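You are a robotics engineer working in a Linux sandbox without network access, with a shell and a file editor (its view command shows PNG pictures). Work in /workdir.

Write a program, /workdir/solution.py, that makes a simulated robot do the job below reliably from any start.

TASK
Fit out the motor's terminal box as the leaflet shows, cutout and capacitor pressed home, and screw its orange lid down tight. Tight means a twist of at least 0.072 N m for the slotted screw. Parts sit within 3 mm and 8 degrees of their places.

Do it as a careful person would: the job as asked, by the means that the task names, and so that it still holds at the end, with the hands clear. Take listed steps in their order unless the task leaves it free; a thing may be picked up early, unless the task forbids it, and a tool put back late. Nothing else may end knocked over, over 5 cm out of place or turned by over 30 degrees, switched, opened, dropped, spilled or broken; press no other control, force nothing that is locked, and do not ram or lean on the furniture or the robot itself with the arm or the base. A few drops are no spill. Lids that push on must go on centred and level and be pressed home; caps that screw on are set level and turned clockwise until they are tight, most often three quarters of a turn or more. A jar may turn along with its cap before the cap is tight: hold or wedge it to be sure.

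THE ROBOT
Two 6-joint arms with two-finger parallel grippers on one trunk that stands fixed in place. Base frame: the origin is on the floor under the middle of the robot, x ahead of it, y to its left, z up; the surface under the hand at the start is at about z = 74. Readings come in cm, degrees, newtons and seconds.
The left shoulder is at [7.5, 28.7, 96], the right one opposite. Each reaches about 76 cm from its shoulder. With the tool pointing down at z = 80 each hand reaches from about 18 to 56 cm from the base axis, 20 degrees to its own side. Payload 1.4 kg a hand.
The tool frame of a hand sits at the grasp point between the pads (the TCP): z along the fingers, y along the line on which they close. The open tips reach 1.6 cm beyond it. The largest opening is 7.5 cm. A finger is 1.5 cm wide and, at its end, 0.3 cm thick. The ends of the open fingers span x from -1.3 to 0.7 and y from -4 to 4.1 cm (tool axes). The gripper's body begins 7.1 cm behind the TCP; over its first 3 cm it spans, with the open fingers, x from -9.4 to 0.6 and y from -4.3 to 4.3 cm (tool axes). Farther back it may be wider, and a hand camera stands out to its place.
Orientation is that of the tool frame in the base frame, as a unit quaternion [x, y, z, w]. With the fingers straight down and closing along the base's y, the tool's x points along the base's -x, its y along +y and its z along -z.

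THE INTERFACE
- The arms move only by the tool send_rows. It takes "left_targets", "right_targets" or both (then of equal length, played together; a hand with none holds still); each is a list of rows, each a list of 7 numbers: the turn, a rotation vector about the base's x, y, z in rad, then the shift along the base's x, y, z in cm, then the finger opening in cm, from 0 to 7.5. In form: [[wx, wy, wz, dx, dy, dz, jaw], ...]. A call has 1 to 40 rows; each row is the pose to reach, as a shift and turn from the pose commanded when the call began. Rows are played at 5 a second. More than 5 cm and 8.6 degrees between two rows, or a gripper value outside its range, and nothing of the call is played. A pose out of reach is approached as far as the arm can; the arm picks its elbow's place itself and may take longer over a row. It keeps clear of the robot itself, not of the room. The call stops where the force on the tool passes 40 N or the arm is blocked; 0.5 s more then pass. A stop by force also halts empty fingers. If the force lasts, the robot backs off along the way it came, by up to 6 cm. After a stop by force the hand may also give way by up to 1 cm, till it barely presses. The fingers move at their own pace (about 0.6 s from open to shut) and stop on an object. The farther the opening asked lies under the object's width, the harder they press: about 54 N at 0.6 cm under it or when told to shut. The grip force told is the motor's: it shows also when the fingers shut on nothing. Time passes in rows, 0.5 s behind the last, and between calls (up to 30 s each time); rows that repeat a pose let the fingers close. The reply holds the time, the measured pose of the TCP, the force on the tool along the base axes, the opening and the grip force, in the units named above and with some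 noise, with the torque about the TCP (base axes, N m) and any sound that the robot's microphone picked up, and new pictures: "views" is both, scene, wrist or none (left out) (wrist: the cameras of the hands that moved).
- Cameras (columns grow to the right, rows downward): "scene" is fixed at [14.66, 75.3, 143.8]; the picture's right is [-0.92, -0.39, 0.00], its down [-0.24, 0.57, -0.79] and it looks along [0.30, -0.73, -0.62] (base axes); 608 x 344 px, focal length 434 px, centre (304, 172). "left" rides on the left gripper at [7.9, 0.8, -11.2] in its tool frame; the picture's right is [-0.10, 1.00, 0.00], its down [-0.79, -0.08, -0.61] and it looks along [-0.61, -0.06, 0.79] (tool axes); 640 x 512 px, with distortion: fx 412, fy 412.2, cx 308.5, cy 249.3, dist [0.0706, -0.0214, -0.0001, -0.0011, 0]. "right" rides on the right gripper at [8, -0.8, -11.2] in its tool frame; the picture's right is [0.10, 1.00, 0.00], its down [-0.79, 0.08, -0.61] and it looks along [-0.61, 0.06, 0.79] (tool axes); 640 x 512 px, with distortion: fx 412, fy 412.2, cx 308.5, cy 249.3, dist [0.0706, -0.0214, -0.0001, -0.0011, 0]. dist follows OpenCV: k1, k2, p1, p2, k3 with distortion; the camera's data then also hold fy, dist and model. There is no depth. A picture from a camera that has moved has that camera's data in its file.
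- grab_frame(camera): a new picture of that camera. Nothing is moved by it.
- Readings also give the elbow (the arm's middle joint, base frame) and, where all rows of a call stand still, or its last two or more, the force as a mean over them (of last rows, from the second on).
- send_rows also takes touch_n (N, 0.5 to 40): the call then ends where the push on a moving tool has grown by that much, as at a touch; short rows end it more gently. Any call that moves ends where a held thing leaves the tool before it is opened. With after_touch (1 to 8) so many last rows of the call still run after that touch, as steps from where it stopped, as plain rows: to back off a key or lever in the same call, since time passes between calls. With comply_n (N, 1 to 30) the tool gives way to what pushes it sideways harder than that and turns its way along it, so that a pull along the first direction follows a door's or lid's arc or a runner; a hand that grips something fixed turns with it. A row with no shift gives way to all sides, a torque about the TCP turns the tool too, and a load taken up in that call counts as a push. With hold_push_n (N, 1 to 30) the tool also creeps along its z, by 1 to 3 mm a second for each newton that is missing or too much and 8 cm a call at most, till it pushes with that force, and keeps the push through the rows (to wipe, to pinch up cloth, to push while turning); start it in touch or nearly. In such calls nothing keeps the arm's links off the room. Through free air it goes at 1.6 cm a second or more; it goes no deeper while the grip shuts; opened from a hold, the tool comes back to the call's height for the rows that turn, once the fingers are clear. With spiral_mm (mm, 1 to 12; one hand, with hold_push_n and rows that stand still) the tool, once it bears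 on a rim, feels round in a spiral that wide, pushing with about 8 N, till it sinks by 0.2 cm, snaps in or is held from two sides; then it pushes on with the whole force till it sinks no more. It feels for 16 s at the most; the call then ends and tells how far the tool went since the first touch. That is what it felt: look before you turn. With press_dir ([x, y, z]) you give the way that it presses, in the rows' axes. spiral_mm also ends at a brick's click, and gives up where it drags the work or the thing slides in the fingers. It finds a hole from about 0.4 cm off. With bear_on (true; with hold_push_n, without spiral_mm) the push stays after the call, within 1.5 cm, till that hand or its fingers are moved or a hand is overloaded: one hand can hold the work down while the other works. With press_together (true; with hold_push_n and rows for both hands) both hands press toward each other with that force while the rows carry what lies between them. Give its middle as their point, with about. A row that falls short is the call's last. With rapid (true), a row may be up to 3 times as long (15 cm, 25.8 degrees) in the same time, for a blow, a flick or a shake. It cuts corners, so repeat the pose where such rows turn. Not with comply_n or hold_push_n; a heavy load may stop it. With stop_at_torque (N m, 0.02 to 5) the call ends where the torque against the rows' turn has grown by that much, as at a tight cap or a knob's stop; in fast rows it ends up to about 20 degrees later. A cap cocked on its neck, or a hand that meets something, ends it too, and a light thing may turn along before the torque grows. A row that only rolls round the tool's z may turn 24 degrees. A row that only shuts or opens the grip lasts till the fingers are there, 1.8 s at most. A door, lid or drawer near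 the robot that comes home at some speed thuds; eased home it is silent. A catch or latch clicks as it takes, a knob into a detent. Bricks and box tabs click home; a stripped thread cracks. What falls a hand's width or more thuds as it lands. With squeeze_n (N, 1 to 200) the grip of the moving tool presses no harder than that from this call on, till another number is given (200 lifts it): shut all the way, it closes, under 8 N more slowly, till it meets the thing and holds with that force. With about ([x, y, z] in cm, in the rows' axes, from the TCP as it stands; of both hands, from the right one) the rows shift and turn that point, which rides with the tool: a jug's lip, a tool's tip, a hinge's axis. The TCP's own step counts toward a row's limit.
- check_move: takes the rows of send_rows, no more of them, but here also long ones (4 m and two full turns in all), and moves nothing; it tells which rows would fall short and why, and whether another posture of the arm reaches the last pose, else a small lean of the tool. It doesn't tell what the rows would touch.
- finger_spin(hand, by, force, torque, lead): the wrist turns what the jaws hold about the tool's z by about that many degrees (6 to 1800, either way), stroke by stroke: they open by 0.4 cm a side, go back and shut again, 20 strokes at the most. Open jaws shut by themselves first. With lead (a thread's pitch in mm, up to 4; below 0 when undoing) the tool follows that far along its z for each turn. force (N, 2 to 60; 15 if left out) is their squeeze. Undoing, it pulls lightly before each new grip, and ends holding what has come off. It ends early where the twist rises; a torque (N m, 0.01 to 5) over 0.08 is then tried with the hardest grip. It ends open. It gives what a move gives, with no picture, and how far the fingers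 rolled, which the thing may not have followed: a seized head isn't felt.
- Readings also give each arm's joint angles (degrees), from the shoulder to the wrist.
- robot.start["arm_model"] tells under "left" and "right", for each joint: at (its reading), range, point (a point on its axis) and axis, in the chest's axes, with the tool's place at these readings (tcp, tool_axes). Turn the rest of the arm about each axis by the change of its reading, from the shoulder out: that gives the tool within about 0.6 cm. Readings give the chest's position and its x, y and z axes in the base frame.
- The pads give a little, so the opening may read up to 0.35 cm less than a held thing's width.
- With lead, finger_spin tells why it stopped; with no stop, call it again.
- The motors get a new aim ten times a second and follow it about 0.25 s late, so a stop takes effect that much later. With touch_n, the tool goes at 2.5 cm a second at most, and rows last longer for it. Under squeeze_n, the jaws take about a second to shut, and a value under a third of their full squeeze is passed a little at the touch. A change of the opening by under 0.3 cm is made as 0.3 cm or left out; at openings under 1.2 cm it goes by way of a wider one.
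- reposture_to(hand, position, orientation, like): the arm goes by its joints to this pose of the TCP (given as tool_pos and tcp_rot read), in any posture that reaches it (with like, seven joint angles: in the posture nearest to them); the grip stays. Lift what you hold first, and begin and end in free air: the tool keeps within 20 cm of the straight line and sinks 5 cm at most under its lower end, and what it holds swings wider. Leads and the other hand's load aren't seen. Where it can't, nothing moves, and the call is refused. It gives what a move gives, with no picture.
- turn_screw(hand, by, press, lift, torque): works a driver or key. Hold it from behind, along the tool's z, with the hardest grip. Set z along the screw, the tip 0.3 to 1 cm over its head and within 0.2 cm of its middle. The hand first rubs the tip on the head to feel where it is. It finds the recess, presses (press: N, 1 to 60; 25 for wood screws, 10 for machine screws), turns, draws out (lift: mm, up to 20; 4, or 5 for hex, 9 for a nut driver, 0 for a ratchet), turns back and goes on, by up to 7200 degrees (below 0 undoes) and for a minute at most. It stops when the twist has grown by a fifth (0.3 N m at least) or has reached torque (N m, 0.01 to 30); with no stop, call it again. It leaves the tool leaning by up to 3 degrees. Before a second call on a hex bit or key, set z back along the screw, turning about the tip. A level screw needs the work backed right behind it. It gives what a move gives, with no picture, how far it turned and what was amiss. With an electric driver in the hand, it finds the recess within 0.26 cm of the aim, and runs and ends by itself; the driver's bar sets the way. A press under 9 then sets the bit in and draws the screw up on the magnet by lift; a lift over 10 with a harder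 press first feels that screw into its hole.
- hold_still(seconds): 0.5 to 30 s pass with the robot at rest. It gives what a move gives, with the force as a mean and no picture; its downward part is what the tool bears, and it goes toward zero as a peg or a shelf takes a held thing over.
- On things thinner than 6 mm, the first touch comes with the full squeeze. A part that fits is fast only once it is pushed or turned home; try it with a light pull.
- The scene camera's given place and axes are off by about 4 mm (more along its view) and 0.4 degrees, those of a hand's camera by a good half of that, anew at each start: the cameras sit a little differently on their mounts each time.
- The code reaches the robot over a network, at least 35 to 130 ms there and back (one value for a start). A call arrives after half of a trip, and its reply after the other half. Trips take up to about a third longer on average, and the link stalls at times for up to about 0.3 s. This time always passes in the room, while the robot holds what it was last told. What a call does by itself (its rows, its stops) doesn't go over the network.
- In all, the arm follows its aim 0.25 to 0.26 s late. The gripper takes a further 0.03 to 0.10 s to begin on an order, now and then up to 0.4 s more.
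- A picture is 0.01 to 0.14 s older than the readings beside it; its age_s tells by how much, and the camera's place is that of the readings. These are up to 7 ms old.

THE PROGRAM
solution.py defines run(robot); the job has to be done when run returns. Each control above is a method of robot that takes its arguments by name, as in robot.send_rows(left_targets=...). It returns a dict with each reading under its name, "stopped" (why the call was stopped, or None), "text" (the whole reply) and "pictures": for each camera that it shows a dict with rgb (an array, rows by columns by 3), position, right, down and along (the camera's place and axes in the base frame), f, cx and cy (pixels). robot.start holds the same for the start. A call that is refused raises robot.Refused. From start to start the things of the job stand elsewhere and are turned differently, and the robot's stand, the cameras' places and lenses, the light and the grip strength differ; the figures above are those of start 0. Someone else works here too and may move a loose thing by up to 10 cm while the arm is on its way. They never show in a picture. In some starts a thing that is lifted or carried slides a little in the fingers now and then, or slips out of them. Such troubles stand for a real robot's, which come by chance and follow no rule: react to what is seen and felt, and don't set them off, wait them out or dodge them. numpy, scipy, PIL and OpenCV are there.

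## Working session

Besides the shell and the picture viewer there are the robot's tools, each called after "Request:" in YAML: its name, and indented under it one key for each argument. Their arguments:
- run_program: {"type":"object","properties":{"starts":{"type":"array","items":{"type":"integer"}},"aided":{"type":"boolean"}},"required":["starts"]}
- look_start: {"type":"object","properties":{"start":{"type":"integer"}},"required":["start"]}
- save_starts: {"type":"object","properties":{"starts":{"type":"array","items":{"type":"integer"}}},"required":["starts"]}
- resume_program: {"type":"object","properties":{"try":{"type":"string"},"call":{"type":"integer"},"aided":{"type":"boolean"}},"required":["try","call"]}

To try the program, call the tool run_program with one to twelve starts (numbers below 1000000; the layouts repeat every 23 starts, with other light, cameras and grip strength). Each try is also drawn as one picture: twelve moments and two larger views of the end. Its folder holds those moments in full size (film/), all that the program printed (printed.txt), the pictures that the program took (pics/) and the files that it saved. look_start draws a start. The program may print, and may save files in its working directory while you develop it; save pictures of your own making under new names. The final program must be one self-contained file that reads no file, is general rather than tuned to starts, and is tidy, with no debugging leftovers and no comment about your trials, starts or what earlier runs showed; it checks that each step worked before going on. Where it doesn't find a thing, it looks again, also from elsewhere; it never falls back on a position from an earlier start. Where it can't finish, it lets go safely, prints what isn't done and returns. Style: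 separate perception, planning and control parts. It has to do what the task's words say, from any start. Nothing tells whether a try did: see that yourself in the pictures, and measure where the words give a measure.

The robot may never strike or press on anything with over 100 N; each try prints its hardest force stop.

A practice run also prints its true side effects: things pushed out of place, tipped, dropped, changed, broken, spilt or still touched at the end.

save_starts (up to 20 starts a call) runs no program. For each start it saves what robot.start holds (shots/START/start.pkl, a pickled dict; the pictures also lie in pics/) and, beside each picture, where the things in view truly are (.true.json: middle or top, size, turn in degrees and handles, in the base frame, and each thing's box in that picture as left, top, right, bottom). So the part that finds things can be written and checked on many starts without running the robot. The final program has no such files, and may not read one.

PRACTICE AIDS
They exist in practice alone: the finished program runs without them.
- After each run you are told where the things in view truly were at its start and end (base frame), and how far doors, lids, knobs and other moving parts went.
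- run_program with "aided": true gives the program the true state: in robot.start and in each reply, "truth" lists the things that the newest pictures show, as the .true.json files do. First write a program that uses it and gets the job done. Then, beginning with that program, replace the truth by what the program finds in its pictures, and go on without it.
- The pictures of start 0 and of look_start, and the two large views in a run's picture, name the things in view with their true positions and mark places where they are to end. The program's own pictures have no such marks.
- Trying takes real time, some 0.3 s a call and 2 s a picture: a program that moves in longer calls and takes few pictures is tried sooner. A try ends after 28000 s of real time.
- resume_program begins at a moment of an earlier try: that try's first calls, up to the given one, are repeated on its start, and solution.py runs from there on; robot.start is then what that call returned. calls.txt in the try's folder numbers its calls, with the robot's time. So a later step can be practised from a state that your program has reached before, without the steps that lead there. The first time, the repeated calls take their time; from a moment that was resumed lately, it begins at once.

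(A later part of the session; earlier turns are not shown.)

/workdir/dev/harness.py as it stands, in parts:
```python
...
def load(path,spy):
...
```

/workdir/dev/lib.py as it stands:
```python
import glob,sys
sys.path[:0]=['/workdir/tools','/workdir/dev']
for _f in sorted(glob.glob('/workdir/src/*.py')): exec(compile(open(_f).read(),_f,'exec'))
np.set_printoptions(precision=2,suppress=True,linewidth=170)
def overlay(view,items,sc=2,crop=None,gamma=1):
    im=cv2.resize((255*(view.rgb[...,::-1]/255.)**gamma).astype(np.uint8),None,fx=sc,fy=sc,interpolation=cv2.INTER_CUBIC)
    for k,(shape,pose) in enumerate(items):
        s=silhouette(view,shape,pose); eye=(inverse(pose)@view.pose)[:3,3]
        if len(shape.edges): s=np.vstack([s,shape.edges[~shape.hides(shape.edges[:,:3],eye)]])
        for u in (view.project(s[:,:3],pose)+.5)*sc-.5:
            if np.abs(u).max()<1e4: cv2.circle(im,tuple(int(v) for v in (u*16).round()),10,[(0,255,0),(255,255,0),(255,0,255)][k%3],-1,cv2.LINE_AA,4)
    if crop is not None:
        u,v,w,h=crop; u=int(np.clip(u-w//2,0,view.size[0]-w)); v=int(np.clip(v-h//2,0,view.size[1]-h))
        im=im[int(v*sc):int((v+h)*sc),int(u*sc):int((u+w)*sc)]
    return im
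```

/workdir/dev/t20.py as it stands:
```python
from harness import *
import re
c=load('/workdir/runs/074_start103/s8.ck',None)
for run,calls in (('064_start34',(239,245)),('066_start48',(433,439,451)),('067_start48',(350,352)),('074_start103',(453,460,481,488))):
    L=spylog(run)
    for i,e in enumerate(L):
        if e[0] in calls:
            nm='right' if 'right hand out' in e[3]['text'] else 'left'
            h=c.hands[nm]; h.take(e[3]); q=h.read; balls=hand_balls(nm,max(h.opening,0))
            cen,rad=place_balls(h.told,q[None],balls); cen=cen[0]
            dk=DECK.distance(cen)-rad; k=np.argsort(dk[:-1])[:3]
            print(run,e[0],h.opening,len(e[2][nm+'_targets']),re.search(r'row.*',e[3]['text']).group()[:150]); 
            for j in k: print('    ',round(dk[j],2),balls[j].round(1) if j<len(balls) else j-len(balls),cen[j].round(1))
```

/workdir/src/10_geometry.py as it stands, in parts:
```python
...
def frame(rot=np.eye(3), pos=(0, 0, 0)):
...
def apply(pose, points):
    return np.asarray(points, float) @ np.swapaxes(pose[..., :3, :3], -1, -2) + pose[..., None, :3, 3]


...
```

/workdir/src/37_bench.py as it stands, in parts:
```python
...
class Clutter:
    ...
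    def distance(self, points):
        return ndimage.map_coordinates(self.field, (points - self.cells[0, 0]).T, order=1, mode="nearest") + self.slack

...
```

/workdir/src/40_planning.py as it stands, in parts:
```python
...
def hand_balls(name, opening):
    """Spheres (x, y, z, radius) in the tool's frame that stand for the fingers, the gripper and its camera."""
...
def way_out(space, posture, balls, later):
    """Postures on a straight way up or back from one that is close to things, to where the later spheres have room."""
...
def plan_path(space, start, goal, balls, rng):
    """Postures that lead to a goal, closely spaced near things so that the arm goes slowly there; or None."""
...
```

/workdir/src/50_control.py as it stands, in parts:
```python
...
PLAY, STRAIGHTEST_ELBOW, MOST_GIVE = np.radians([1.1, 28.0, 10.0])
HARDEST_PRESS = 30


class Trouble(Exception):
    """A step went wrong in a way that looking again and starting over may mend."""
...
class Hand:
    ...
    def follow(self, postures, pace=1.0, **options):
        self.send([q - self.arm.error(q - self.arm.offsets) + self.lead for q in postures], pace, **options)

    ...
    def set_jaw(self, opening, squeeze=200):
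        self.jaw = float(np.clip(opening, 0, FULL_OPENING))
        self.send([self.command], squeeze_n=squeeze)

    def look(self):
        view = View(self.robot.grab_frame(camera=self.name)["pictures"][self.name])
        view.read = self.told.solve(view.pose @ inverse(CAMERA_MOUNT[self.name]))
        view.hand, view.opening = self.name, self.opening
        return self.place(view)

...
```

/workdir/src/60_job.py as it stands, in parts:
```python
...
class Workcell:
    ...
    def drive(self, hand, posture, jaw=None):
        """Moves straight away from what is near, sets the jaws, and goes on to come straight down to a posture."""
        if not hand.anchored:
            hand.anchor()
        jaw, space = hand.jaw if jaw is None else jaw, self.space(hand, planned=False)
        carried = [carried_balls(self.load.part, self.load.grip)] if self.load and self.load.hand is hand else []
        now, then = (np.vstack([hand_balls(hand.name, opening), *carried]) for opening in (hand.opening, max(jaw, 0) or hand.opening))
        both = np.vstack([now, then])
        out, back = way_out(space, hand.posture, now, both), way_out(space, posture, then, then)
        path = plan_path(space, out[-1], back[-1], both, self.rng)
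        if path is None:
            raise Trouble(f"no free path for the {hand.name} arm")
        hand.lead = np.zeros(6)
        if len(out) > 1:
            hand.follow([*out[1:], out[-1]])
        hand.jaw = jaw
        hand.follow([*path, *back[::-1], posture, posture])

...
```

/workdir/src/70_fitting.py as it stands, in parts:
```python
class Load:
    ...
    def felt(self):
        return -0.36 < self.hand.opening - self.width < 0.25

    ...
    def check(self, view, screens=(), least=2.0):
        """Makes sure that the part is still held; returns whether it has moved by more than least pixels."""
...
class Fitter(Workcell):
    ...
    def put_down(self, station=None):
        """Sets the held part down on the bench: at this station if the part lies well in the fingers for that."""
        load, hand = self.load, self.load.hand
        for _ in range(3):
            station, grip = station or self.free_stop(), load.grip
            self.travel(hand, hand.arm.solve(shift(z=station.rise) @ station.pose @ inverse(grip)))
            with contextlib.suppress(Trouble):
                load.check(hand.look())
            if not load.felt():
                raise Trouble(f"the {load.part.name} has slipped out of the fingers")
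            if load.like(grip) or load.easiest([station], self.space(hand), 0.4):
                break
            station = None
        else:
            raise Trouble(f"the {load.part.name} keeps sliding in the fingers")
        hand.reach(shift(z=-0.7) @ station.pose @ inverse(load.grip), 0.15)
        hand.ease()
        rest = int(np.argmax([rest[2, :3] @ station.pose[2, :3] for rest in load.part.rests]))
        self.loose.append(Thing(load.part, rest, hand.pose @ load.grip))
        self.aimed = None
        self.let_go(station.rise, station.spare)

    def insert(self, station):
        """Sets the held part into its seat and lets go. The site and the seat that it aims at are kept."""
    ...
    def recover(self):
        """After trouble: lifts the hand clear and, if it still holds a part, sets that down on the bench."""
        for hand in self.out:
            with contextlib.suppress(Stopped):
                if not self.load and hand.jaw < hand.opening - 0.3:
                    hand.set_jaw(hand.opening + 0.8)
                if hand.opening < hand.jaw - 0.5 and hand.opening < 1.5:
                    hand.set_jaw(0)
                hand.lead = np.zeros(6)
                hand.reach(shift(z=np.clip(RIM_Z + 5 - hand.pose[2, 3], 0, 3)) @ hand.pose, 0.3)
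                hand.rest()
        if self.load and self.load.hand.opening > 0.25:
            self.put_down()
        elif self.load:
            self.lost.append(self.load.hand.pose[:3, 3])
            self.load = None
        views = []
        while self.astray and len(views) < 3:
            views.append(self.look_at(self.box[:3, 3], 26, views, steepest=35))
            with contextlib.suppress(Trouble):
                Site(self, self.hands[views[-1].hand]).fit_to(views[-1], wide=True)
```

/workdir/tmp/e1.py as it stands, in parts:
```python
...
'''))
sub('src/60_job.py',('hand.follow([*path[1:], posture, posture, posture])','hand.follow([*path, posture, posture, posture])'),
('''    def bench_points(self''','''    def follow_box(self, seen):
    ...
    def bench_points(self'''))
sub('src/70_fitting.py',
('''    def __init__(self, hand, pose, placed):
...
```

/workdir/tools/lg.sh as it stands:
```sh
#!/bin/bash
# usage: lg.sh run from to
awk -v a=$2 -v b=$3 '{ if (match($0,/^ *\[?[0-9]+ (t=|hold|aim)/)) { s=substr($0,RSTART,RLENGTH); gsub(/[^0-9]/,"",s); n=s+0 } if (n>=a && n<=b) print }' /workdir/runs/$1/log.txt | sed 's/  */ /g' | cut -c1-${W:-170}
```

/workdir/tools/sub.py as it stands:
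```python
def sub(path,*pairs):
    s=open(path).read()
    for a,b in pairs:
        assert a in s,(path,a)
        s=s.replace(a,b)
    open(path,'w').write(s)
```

```bash
cd /workdir; sed -i 's/balls=hand_balls(nm,max(h.opening,0))/balls=hand_balls(nm,7.5)/; s/\[:3\]$/[:1]/' dev/t20.py; cd dev; python t20.py | cut -c1-100
cat > t23.py <<'E'
from harness import *
# smallest gap to the deck with fully open fingers among poses that the robot accepted
c=load('/workdir/runs/074_start103/s8.ck',None); out=[]
for p in sorted(glob.glob('/workdir/runs/0[67]*/spy.pkl')):
    run=p.split('/')[-2]
    try: L=pickle.load(open(p,'rb'))
    except Exception: continue
    best=(9,)
    for e in L:
        if e[1]!='send_rows' or 'meet the robot' in e[3]['text']: continue
        for nm in HANDS:
            if nm+'_targets' in e[2] and e[3][nm+'_tool_pos'][0]<26 and e[3][nm+'_tool_pos'][2]<90 and abs(e[3][nm+'_tool_pos'][1])<52:
                t=frame(Rotation.from_quat(e[3][nm+'_tcp_rot']).as_matrix(),e[3][nm+'_tool_pos'])
                g=[]
                for o in (7.5,max(e[3][nm+'_opening'],0)):
                    b=hand_balls(nm,o); d=DECK.distance(apply(t,b[:,:3]))-b[:,3]; g.append(round(d.min(),2))
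                    if o==7.5: w=apply(t,b[:,:3])[d.argmin()].round(1); bb=b[d.argmin()].round(1)
                best=min(best,(*g,e[0],w.tolist(),bb.tolist()))
    if best[0]<2: print(run,best)
E
python t23.py
```

```text
064_start34 239 3.25 4 row 3 (row 3: the arm would meet the robot's body; short by 0.4 cm and 0.0 de
     -0.48 [0.4 3.9 1.  0.2] [ 16.3 -23.3  79.2]
064_start34 245 3.34 4 row 4 (row 4: the arm would meet the robot's body; short by 0.8 cm and 0.0 de
     -0.45 [0.4 3.9 1.4 0.1] [ 16.3 -23.3  79.2]
066_start48 433 3.0 13 row 8 (row 8: the arm would meet the robot's body; short by 0.6 cm and 3.0 de
     -0.29 [ 0.3 -4.   0.   0.3] [16.4 30.1 78.7]
066_start48 439 2.94 15 row 9 (row 9: the arm would meet the robot's body; short by 0.2 cm and 5.0 d
     -0.16 [ 0.3 -4.1 -0.7  0.3] [16.8 29.8 78.9]
066_start48 451 3.06 13 row 9 (row 9: the arm would meet the robot's body; short by 0.6 cm and 1.0 d
     -0.27 [ 0.3 -4.   0.   0.3] [16.6 30.4 78.7]
067_start48 350 3.36 16 row 8 (row 8: the arm would meet the robot's body; short by 0.4 cm and 0.0 d
     -1.74 [-0.2 -4.6 -3.5  1. ] [15.9 29.2 79.7]
067_start48 352 3.36 4 row 1 (row 1: the arm would meet the robot's body; short by 0.8 cm and 0.0 de
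     -1.73 [-0.2 -4.6 -3.5  1. ] [15.9 29.1 79.7]
074_start103 453 2.52 17 row 11 (row 11: the arm would meet the robot's body; short by 0.9 cm and 0.
     -0.01 [0.4 3.9 1.4 0.1] [ 16.7 -35.   83.3]
074_start103 460 2.44 17 row 11 (row 11: the arm would meet the robot's body; short by 0.5 cm and 0.
     0.07 [0.4 3.9 1.4 0.1] [ 16.8 -35.3  83.2]
074_start103 481 2.52 20 row 20 (row 20: the arm would meet the robot's body; short by 0.3 cm and 5.
     -0.1 [0.4 3.9 1.4 0.1] [ 16.6 -34.9  83.7]
074_start103 488 2.52 17 row 11 (row 11: the arm would meet the robot's body; short by 1.2 cm and 0.
     -0.04 [0.4 3.9 1.4 0.1] [ 16.7 -35.1  83.3]
060_start16 (np.float64(0.16), np.float64(0.16), 73, [16.7, -27.5, 89.7], [8.6, -0.9, -12.0, 2.4])
063_start39 (np.float64(0.19), np.float64(0.19), 76, [16.8, -27.3, 89.7], [8.6, -0.9, -12.0, 2.4])
064_start34 (np.float64(-0.12), np.float64(0.18), 271, [16.6, -23.3, 80.3], [0.4, 3.9, 1.4, 0.1])
064_start41 (np.float64(0.44), np.float64(0.44), 530, [18.5, -0.9, 89.2], [8.6, -0.9, -12.0, 2.4])
064_start48 (np.float64(0.18), np.float64(0.18), 268, [15.3, 33.1, 89.7], [8.6, 0.9, -12.0, 2.4])
066_start48 (np.float64(-1.23), np.float64(0.19), 465, [15.8, 30.4, 79.4], [0.2, -4.2, -1.5, 0.5])
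066_start62 (np.float64(0.32), np.float64(0.32), 72, [16.8, -27.4, 89.8], [8.6, -0.9, -12.0, 2.4])
066_start64 (np.float64(0.23), np.float64(0.23), 856, [19.1, 13.5, 88.0], [8.6, 0.9, -12.0, 2.4])
067_start48 (np.float64(-1.68), np.float64(0.28), 372, [16.0, 28.4, 79.9], [-0.2, -4.6, -3.5, 1.0])
067_start57 (np.float64(-2.03), np.float64(0.03), 291, [15.3, -31.4, 80.2], [-0.0, 4.4, -2.4, 0.8])
067_start64 (np.float64(1.35), np.float64(1.35), 391, [19.2, -0.3, 89.8], [8.6, -0.9, -12.0, 2.4])
070_start71 (np.float64(0.56), np.float64(0.56), 285, [15.9, 34.4, 90.1], [8.6, 0.9, -12.0, 2.4])
070_start80 (np.float64(-2.06), np.float64(0.09), 409, [15.3, -32.0, 80.2], [-0.0, 4.4, -2.4, 0.8])
070_start87 (np.float64(0.4), np.float64(0.4), 519, [19.3, 13.3, 88.0], [8.6, 0.9, -12.0, 2.4])
074_start103 (np.float64(-0.28), np.float64(1.18), 484, [16.5, -34.9, 86.7], [0.4, 3.9, 1.4, 0.1])
```

```bash
cd /workdir; python - <<'E'
import sys; sys.path.insert(0,'tools')
from sub import sub
sub('src/60_job.py',
('''        both = np.vstack([now, then])
        out, back = way_out(space, hand.posture, now, both), way_out(space, posture, then, then)
        path = plan_path(space, out[-1], back[-1], both, self.rng)
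''','''        out, back = way_out(space, hand.posture, now, np.vstack([now, then])), way_out(space, posture, then, then)
        path = plan_path(space, out[-1], back[-1], then, self.rng)
'''),
('''        hand.jaw = jaw
        hand.follow([*path''','''        if abs(jaw - hand.jaw) > 0.1:
            hand.set_jaw(jaw)
        hand.follow([*path'''))
sub('src/70_fitting.py',
('''            with contextlib.suppress(Trouble):
                load.check(hand.look())
            if not load.felt():
                raise Trouble(f"the {load.part.name} has slipped out of the fingers")
''','''            if hand.opening < EMPTY:
                raise Trouble(f"the {load.part.name} has slipped out of the fingers")
            load.width = load.width if load.felt() else hand.opening
            with contextlib.suppress(Trouble):
                load.check(hand.look())
'''),
('''self.load.hand.opening > 0.25:''','''self.load.hand.opening >= EMPTY:'''))
sub('src/50_control.py',('HARDEST_PRESS = 30\n','HARDEST_PRESS, EMPTY = 30, 0.25\n'))
E
W=170 tools/lg.sh 074_start111 540 2000 | grep -v "^ *\[\?[0-9]* \(hold\|aim\)" | grep -v "Trying\|grip change" | head -120
```

```text
[542 t=1036] seated None []
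[544 t=1040] seated None []
[546 t=1044] seated None []
[548 t=1048] seated None []
[548 t=1048] TROUBLE the screw is not in its place
[552 t=1055] PLAN screw [37.94 -8.96] rest 0 score 0.70 left final lean -39 cost 9.3 true ([38.4, -9.7, 74.3], 80, -114.0)
 again [-0.31 -0.53 0.37 0.12]
 tips [-0.34 0.21 1.7 ]
 tips [ 0.14 -0.01 1.3 ]
picked screw left w0.88 lean -39/40 cost 9.3 [ 0.04 -0. 1.38] [ 0.18 -0.01 1.34] 0.75
[591 t=1131] seated [-0.97 -0.1 0.12 0.05 0.05 -0.06] [(-4.3, 5.5, 0.4, 0, -67.0)]
CHECKPOINT s6 call 591 t=1130.8
[591 t=1131] ===== set screw 2
[594 t=1136] PLAN screw [44.37 13.12] rest 0 score 0.69 left stop [39.41 12.97] lean -35 cost 18.0 true ([44.1, 13.1, 74.3], 80, 154.0)
 again [-0.02 0.36 -0. 0.66]
 tips [0.87 0.17 0.76]
 tips [0.73 0.07 0.85]
 tips [0.51 0.07 1.01]
picked screw left w0.88 lean -35/-35 cost 18.0 [ 0.3 -0. 1.18] [ 0.48 -0.05 1.04] 0.75
[616 t=1185] put down [39.51 12.97]
[619 t=1190] PLAN screw [39.56 12.75] rest 0 score 1.00 right final lean -39 cost 9.3 true ([40.1, 13.6, 74.3], 80, 6.0)
 again [ 0.13 -0.57 -0.33 0.02]
 tips [-0.32 -0.02 1.69]
 tips [0.06 0.02 1.37]
picked screw right w0.88 lean -39/40 cost 9.3 [ 0.04 -0. 1.38] [ 0.09 -0.02 1.39] 0.75
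[681 t=1322] seated [ 1.01 -0.55 0.44 0.07 0. -0.14] [(-4.3, 5.5, 0.4, 0, -67.0), (-4.3, -5.5, 0.4, 0, -137.0)]
CHECKPOINT s7 call 681 t=1321.5
[681 t=1322] ===== set screw 3
[684 t=1329] PLAN screw [ 50.28 -27.61] rest 0 score 0.68 right stop [ 39.41 -17.03] lean 9 cost 15.8 true ([50.4, -28.2, 74.3], 80, -160.0)
 again [ 0.43 0.31 -0.11 -0.03]
 tips [-0.29 0.11 1.18]
 tips [-0.03 -0.18 1.23]
picked screw right w0.88 lean 9/9 cost 15.8 [ 0.06 -0. 1.31] [ 0.04 -0.09 1.26] 0.75
[702 t=1362] put down [ 39.44 -17.2 ]
[705 t=1367] PLAN screw [ 39.21 -17. ] rest 0 score 1.00 right final lean 34 cost 11.6 true ([39.4, -17.9, 74.3], 80, -142.0)
 again [ 0.27 0.08 0.03 -0.17]
 tips [-0.41 -0.03 1.36]
 tips [-0.17 -0.1 1.53]
picked screw right w0.88 lean 34/-45 cost 11.6 [ 0.02 -0. 1.37] [-0.17 -0.06 1.53] 0.75
[736 t=1417] seated [-0.81 2.21 0.27 -0.04 -0.01 -0.08] [(-4.2, 5.5, 0.4, 0, -67.0), (-4.3, -5.5, 0.4, 0, -137.0), (4.4, -5.5, 0.4, 0, -61.0)]
CHECKPOINT s8 call 736 t=1417.1
[736 t=1417] ===== set screw 4
[739 t=1424] stock [('screw', [47.0, -3.0])]
[745 t=1440] PLAN screw [46.64 -2.25] rest 0 score 0.80 left final lean 39 cost 11.2 true ([46.9, -2.6, 74.9], 180, -105.0)
 again [-0.27 0.18 0.55 0.29]
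 tips [-0.26 -0.06 1.52]
[757 t=1470] TROUBLE the fingers did not close on the screw as they should
[767 t=1489] PLAN screw [47.06 -3. ] rest 0 score 0.80 left stop [39.41 12.97] lean -40 cost 23.1 true ([47.2, -2.7, 74.9], 180, -105.0)
 again None
[770 t=1502] TROUBLE the screw is no longer where it was
[778 t=1516] PLAN screw [47.01 -2.91] rest 0 score 0.80 left stop [39.41 12.97] lean -40 cost 23.1 true ([47.2, -2.7, 74.9], 180, -105.0)
 again None
[781 t=1528] TROUBLE the screw is no longer where it was
[794 t=1557] PLAN screw [47.04 -2.87] rest 0 score 0.80 left stop [39.41 12.97] lean -40 cost 23.2 true ([47.2, -2.7, 74.9], 180, -105.0)
 again None
[797 t=1570] TROUBLE the screw is no longer where it was
[803 t=1580] PLAN screw [46.91 -3.17] rest 0 score 0.80 left stop [39.41 12.97] lean -40 cost 23.1 true ([47.2, -2.7, 74.9], 180, -105.0)
 again [ 0.69 -0.74 -0.56 0.19]
 tips [1.01 1.05 0.56]
 tips [0.12 0.21 1.32]
 tips [0.06 0.52 1.36]
 tips [0.25 0.6 1.2 ]
[818 t=1612] TROUBLE the fingers did not close on the screw as they should
[834 t=1651] PLAN screw [47.22 -3.4 ] rest 0 score 0.80 right stop [39.41 12.97] lean -40 cost 23.1 true ([47.3, -3.2, 74.9], 180, -96.0)
 again [-0.59 -0.89 -0.76 1.63]
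 tips [-0.61 0.73 1.94]
 tips [-0.3 0.66 1.64]
 tips [-0.24 0.81 1.59]
 tips [-0.19 0.97 1.55]
 tips [-0.19 1.07 1.54]
 tips [-0.08 1.17 1.46]
 tips [-0.16 1.14 1.52]
[851 t=1692] TROUBLE the fingers do not get around the screw
[859 t=1708] LOST screw [48.54 -0.81] ([47.3, -3.2, 74.9], 180, -96.0)
[861 t=1713] stock [('screw', [47.0, -3.0])]
[872 t=1742] LOST screw [47.04 -2.97] ([47.3, -3.2, 74.9], 180, -96.0)
[874 t=1745] stock []
[876 t=1749] stock [('screw', [60.0, -4.0])]
[887 t=1777] LOST screw [59.58 -3.59] ([61.2, 0.2, 89.0], 0, -145.0)
[889 t=1780] stock []
[891 t=1783] stock []
[894 t=1790] stock []
[931 t=1867] stock []
[970 t=1954] stock [('screw', [47.0, -4.0])]
[977 t=1973] PLAN screw [47.09 -2.95] rest 0 score 0.63 right stop [39.41 5.97] lean 10 cost 18.1 true ([47.3, -3.2, 74.9], 180, -96.0)
 again None
[980 t=1983] TROUBLE the screw is no longer where it was
[987 t=1995] PLAN screw [46.97 -2.79] rest 0 score 0.63 left final lean 39 cost 11.2 true ([47.3, -3.2, 74.9], 180, -96.0)
 again [-1.05 0.01 0.61 0.18]
 tips [-0.37 -0.12 1.44]
 tips [-0.45 0.13 1.37]
[1001 t=2029] TROUBLE the fingers did not close on the screw as they should
[1008 t=2038] PLAN screw [47.69 -3.55] rest 0 score 0.63 right stop [39.41 12.97] lean -40 cost 23.2 true ([47.8, -3.1, 74.9], 180, -82.0)
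 again None
[1014 t=2060] TROUBLE the screw is no longer where it was
[1022 t=2076] PLAN screw [47.45 -2.67] rest 0 score 0.63 right stop [39.41 5.97] lean -39 cost 22.3 true ([47.8, -3.1, 74.9], 180, -82.0)
 again [ 0.44 -0.13 0.19 0.55]
 tips [-0.24 0.23 1.61]
 tips [ 0.4 -0.41 1.08]
 tips [ 0.21 -0.11 1.24]
picked screw right w0.88 lean -39/-39 cost 22.3 [ 0.04 -0. 1.38] [-0.03 -0.01 1.09] 0.75
[1042 t=2109] put down [39.76 6.35]
[1049 t=2126] PLAN screw [40.1 6.21] rest 0 score 1.00 right stop [39.41 5.97] lean -9 cost 16.0 true ([40.0, 6.2, 74.9], 180, -74.0)
 again [ 0.69 0.11 -0.07 -0.18]
 tips [ 0.34 -0.09 1.11]
 tips [-0.18 -0.08 1.19]
picked screw right w0.88 lean -9/-9 cost 16.0 [-0.26 -0. 1.31] [-0.07 -0.06 1.18] 0.78
[1067 t=2158] put down [39.31 6.2 ]
[1073 t=2172] PLAN screw [39.16 6.32] rest 0 score 1.00 right stop [35.41 -5.03] lean -4 cost 15.4 true ([39.4, 5.8, 74.9], 180, 12.0)
 again [ 1.08 -0.56 0.07 -0.23]
 tips [-0.01 -0.06 1.11]
 tips [-0.26 -0.06 1.14]
picked screw right w0.88 lean -4/-4 cost 15.4 [-0.26 -0. 1.29] [-0.31 0.04 1.06] 0.78
[1091 t=2203] put down [35.29 -4.95]
[1101 t=2226] PLAN screw [35.36 -4.84] rest 0 score 1.00 left stop [39.41 5.97] lean 4 cost 15.3 true ([35.4, -5.2, 74.9], 180, 79.0)
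 again [ 0.95 0.01 -0.05 1.28]
 tips [-0.52 0.12 1.1 ]
 tips [-0.02 -0.12 1.14]
[1114 t=2261] TROUBLE the fingers did not close on the screw as they should
CHECKPOINT s9 call 1118 t=2270.4
```

```bash
cd /workdir; W=170 tools/lg.sh 074_start111 488 548 | head -70; cat src/25_parts.py
```

```text
[494 t=938] lid_on_box [ 0.19 -0.71 0.05 -0.05 0.04 0.12] [(0.1, 0.0, 1.3, 0, -180.0)]
CHECKPOINT s5 call 494 t=938.4
[494 t=938] ===== set screw 1
[497 t=945] PLAN screw [39.24 -5.3 ] rest 0 score 0.77 right final lean -39 cost 9.3 true ([39.8, -4.4, 74.3], 80, 109.0)
 again [ 0.16 -0.41 -0.39 0. ]
 tips [-0.4 -0.06 1.75]
 tips [ 0.02 -0.17 1.39]
picked screw right w0.88 lean -39/40 cost 9.3 [ 0.04 -0. 1.38] [ 0.08 -0.02 1.41] 0.75
 grip change [ 0. -0. 0.] [ 0.03 -0.02 0.03] goal
 514 aim [-0.14 -0.04 0.03] off [-0.01 0.09 3.27] site 0.84 part 0.90 [0.1 1.42] (-4.5, -5.4, 3.1, 3, -99.0)
 516 aim [-0.14 -0.04 0.03] off [0.01 0.12 2.48] site 0.84 part 0.90 [0.1 1.42] (-4.4, -5.4, 2.3, 3, -99.0)
 518 aim [-0.14 -0.04 0.03] off [-0.52 -0.61 2.13] site 0.75 part 0.90 [0.1 1.42] (-4.7, -6.2, 1.6, 2, -99.0)
 520 aim [-0.14 -0.04 0.03] off [-0.2 -0.26 1.89] site 0.74 part 0.85 [0.1 1.42] (-4.4, -5.8, 1.3, 4, -99.0)
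 522 aim [-0.03 0.04 0.39] off [ 0.22 -0.1 2.6 ] site 0.92 part 0.90 [0.1 1.42] (-4.1, -5.6, 2.1, 3, -100.0)
 524 aim [-0.03 0.04 0.39] off [-0.09 0.1 1.42] site 0.74 part 0.93 [0.03 1.38] (-4.3, -5.5, 0.9, 3, -100.0)
 526 aim [-0.03 0.04 0.39] off [0.69 0.04 0.88] site 0.72 part 0.93 [0.09 1.41] (-4.3, -5.5, 0.4, 0, -100.0)
 528 aim [-0.03 0.04 0.39] off [-0.29 0.18 1.6 ] site 0.81 part 0.93 [0.09 1.41] (-4.7, -5.4, 1.3, 1, -100.0)
 530 aim [-0.03 0.04 0.39] off [-0.16 0.19 1.57] site 0.79 part 0.95 [0.09 1.41] (-4.6, -5.4, 1.3, 2, -100.0)
 532 aim [-0.04 0.05 0.45] off [-0.28 0.06 1.58] site 0.81 part 0.93 [0.09 1.41] (-4.6, -5.5, 1.3, 1, -101.0)
 534 aim [-0.04 0.05 0.45] off [-0.08 0.09 1.15] site 0.83 part 0.93 [0.09 1.41] (-4.5, -5.5, 0.9, 2, -101.0)
[539 t=1032] seated None []
[542 t=1036] seated None []
[544 t=1040] seated None []
[546 t=1044] seated None []
[548 t=1048] seated None []
[548 t=1048] TROUBLE the screw is not in its place
Trying again: the screw is not in its place.


# ======================================================================================
# The parts: how they rest, how they are held and where they belong in the box's frame.
# ======================================================================================

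FLAT_RESTS = [np.eye(3), ry(90), rx(90), rx(180)]


class Part:
    """A hold is (closing axis, width, points of the part that may lie between the pads); a mark is
    (point, normal, colour); areas bound the part's size in a picture, in square cm. For each of its rests,
    the detours list those in which it may be set down to be gripped anew."""

    def __init__(self, name, shape, areas, marks, rests, holds, pads, seat, turns=(0, 180), feet=0.0, detours=None):
        self.name, self.shape, self.areas, self.marks, self.holds, self.pads = name, shape, areas, marks, holds, pads
        self.detours = detours or [range(rest + 1) for rest in range(len(rests))]
        self.rests = [frame(r, (0, 0, TABLE_Z + feet - (shape.points @ r[2]).min())) for r in rests]
        self.seats = [frame(rz(turn), seat) for turn in turns]
        self.low, self.high = shape.points.min(0), shape.points.max(0)
        self.radius = np.linalg.norm(self.high - self.low) / 2

    def resting(self, rest, place, yaw):
        return frame(rz(yaw), (place[0], place[1], 0)) @ self.rests[rest]

    def yaw_range(self, rest):
        """After how many degrees about the vertical the resting part looks the same."""
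        return 180 if len(self.seats) > 1 and abs(self.rests[rest][2, 2]) > 0.9 else 360


def face_marks(half, top, others, places):
    """Marks on the six faces of a brick; those along its y have several."""
    marks = [(side * half[1] * Y, side * Y, others) for side in (-1, 1)]
    for normal, colour in ((Z, top), (-Z, others), (X, others), (-X, others)):
        marks += [(normal * half + y * Y, normal, colour) for y in places]
    return marks


def cutout_marks():
    pins = [((0, y, -1.08) + 0.17 * normal, normal, "brass") for y in (-0.5, 0.5) for normal in (X, -X, Y, -Y, -Z)]
    return face_marks((0.8, 1.0, 0.65), "white", "black", (-0.4, 0, 0.4)) + pins


def capacitor_marks():
    marks = [(1.5 * ry(turn) @ Z + y * Y, ry(turn) @ Z, "white") for turn in (-60, 0, 60) for y in (-2, 2)]
    for side, colour in ((-1, "black"), (1, "white")):
        marks += [((x, 2.9 * side, z), side * Y, colour) for x in (-0.15, 0.15) for z in (-0.6, -0.3, 0)]
    return marks


SMALL_PADS = [(-0.15, 0.75), (0.0, 1.05), (0.1, 1.3)]
BLOCK = Part("terminal block", block_shape(), (3, 14), face_marks((0.8, 1.9, 0.75), "brass", "white", (-1.5, 0, 1.5)),
             FLAT_RESTS, [(Y, 3.8, [(0, 0, 0)]), (X, 1.6, [(0, 0, 0)]), (Z, 1.5, [(0, 0, 0)])],
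             SMALL_PADS, PEGS + (0, 0, 0.75))
CUTOUT = Part("thermal cutout", cutout_shape(), (1.6, 8), cutout_marks(),
              FLAT_RESTS + [ry(37)], [(Y, 2.0, [0.1 * Z, -0.2 * Z]), (X, 1.6, [0.1 * Z, -0.2 * Z])],
              SMALL_PADS, SOCKET + (0, 0, 0.65), detours=[(0, 4), (1, 4), (0, 2), (1, 3, 4), (4,)])
CAPACITOR = Part("capacitor", capacitor_shape(), (7, 30), capacitor_marks(),
                 [np.eye(3)], [(ry(roll) @ X, 2.9, [0 * Y, -0.4 * Y, 0.4 * Y]) for roll in (0, -12, 12, -24, 24, -36, 36)],
                 [(-0.25, 0.85), (-0.2, 1.05)], CLIPS + (0, 0.24, 1.48), turns=(0,), feet=-0.08)
GROMMET = Part("grommet", grommet_shape(), (1.6, 8), face_marks((0.71, 0.7, 0.94), "black", "black", (-0.3, 0, 0.3)),
               FLAT_RESTS, [(Y, 1.4, [(0, 0, 0.1)]), (X, 2.1, [(0, 0, 0.1)])],
               SMALL_PADS, (0, BOX_WALL / 2 - BOX_Y, -0.96))
LID = Part("lid", lid_shape(), (35, 260), [],
           [np.eye(3)], [(X, 2 * HOOD_X, [(0, y, 1.9) for y in (0, -1.5, 1.5)])],
           [(-0.3, 0.5), (0.0, 1.0)], (0, 0, 0), feet=LID_LIP)
SCREW = Part("screw", screw_shape(), (0.25, 2.2), [],
             [ry(79.5)], [(Y, 0.88, [HEAD_HEIGHT / 2 * Z]), (ry(10.5) @ Z, 1.8, [-0.56 * Z])],
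             [(-0.1, 1.25), (0.15, 1.25)], (0, 0, 0), turns=range(0, 360, 10))
FITTINGS = (BLOCK, CUTOUT, CAPACITOR, GROMMET)
PARTS = FITTINGS + (LID, SCREW)


@functools.lru_cache(maxsize=None)
def closed_box(slip):
    """The lid with the box under it, in the frame of the lid, which sits this far along the box's y."""
    edges = [LID.shape.edges, rectangle(0, 0, 0.0, 5.215, 6.415, 0.3), label_edges(0.2) - np.r_[slip * Y, 0, 0, 0]]
    return Shape(LID.shape.solids + [solid - slip * Y for solid in WALLS.solids], edges, 0.3)


class Seating:
    """How a part goes in. By heights above its seat: where it is stopped (each with the least and the greatest
    miss that ends there), below which it is surely in, down to where a trial is commanded, from where it is
    lowered, and down to where the fingers have room. Then the push that it gets while held (N), whether it has to
    snap home, and how exactly it has to be set along the box's y, where nothing guides it."""

    def __init__(self, ledges, inside, trial, above, release=0.0, push=3.0, snaps=False, slack=np.inf):
        self.ledges, self.inside, self.trial, self.above, self.release = ledges, inside, trial, above, release
        self.push, self.snaps, self.slack = push, snaps, slack


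ANY_MISS = (0.075, np.inf)
SCREW_LEDGES = {SHANK_LENGTH: (0.19, np.inf), SHANK_LENGTH - LID_PLATE: (0.1, 0.25)}
SEATINGS = {
    BLOCK: Seating({1.1: ANY_MISS}, 0.5, 0.45, 3.2, push=6),
    CUTOUT: Seating({0.6: ANY_MISS}, 0.33, -0.05, 3.1, push=18, snaps=True),
    CAPACITOR: Seating({1.6: ANY_MISS}, 1.2, 0.75, 3.0, release=0.8, push=0, snaps=True, slack=0.1),
    GROMMET: Seating({1.9: ANY_MISS, 1.6: ANY_MISS}, 1.25, 0.95, 3.0, push=9),
    LID: Seating({LID_LIP: ANY_MISS}, 0.2, -0.3, 3.0, slack=0.06),
    SCREW: Seating(SCREW_LEDGES, 0.84, 0.6, 3.0, release=0.7, push=0),
}
LID_PLAY, SCREW_STANDS, SCREW_SEATED, THREAD_PITCH = 0.12, 0.56, 0.05, 0.08
SCREW_TURN = 360 * (SCREW_STANDS - SCREW_SEATED) / THREAD_PITCH
```

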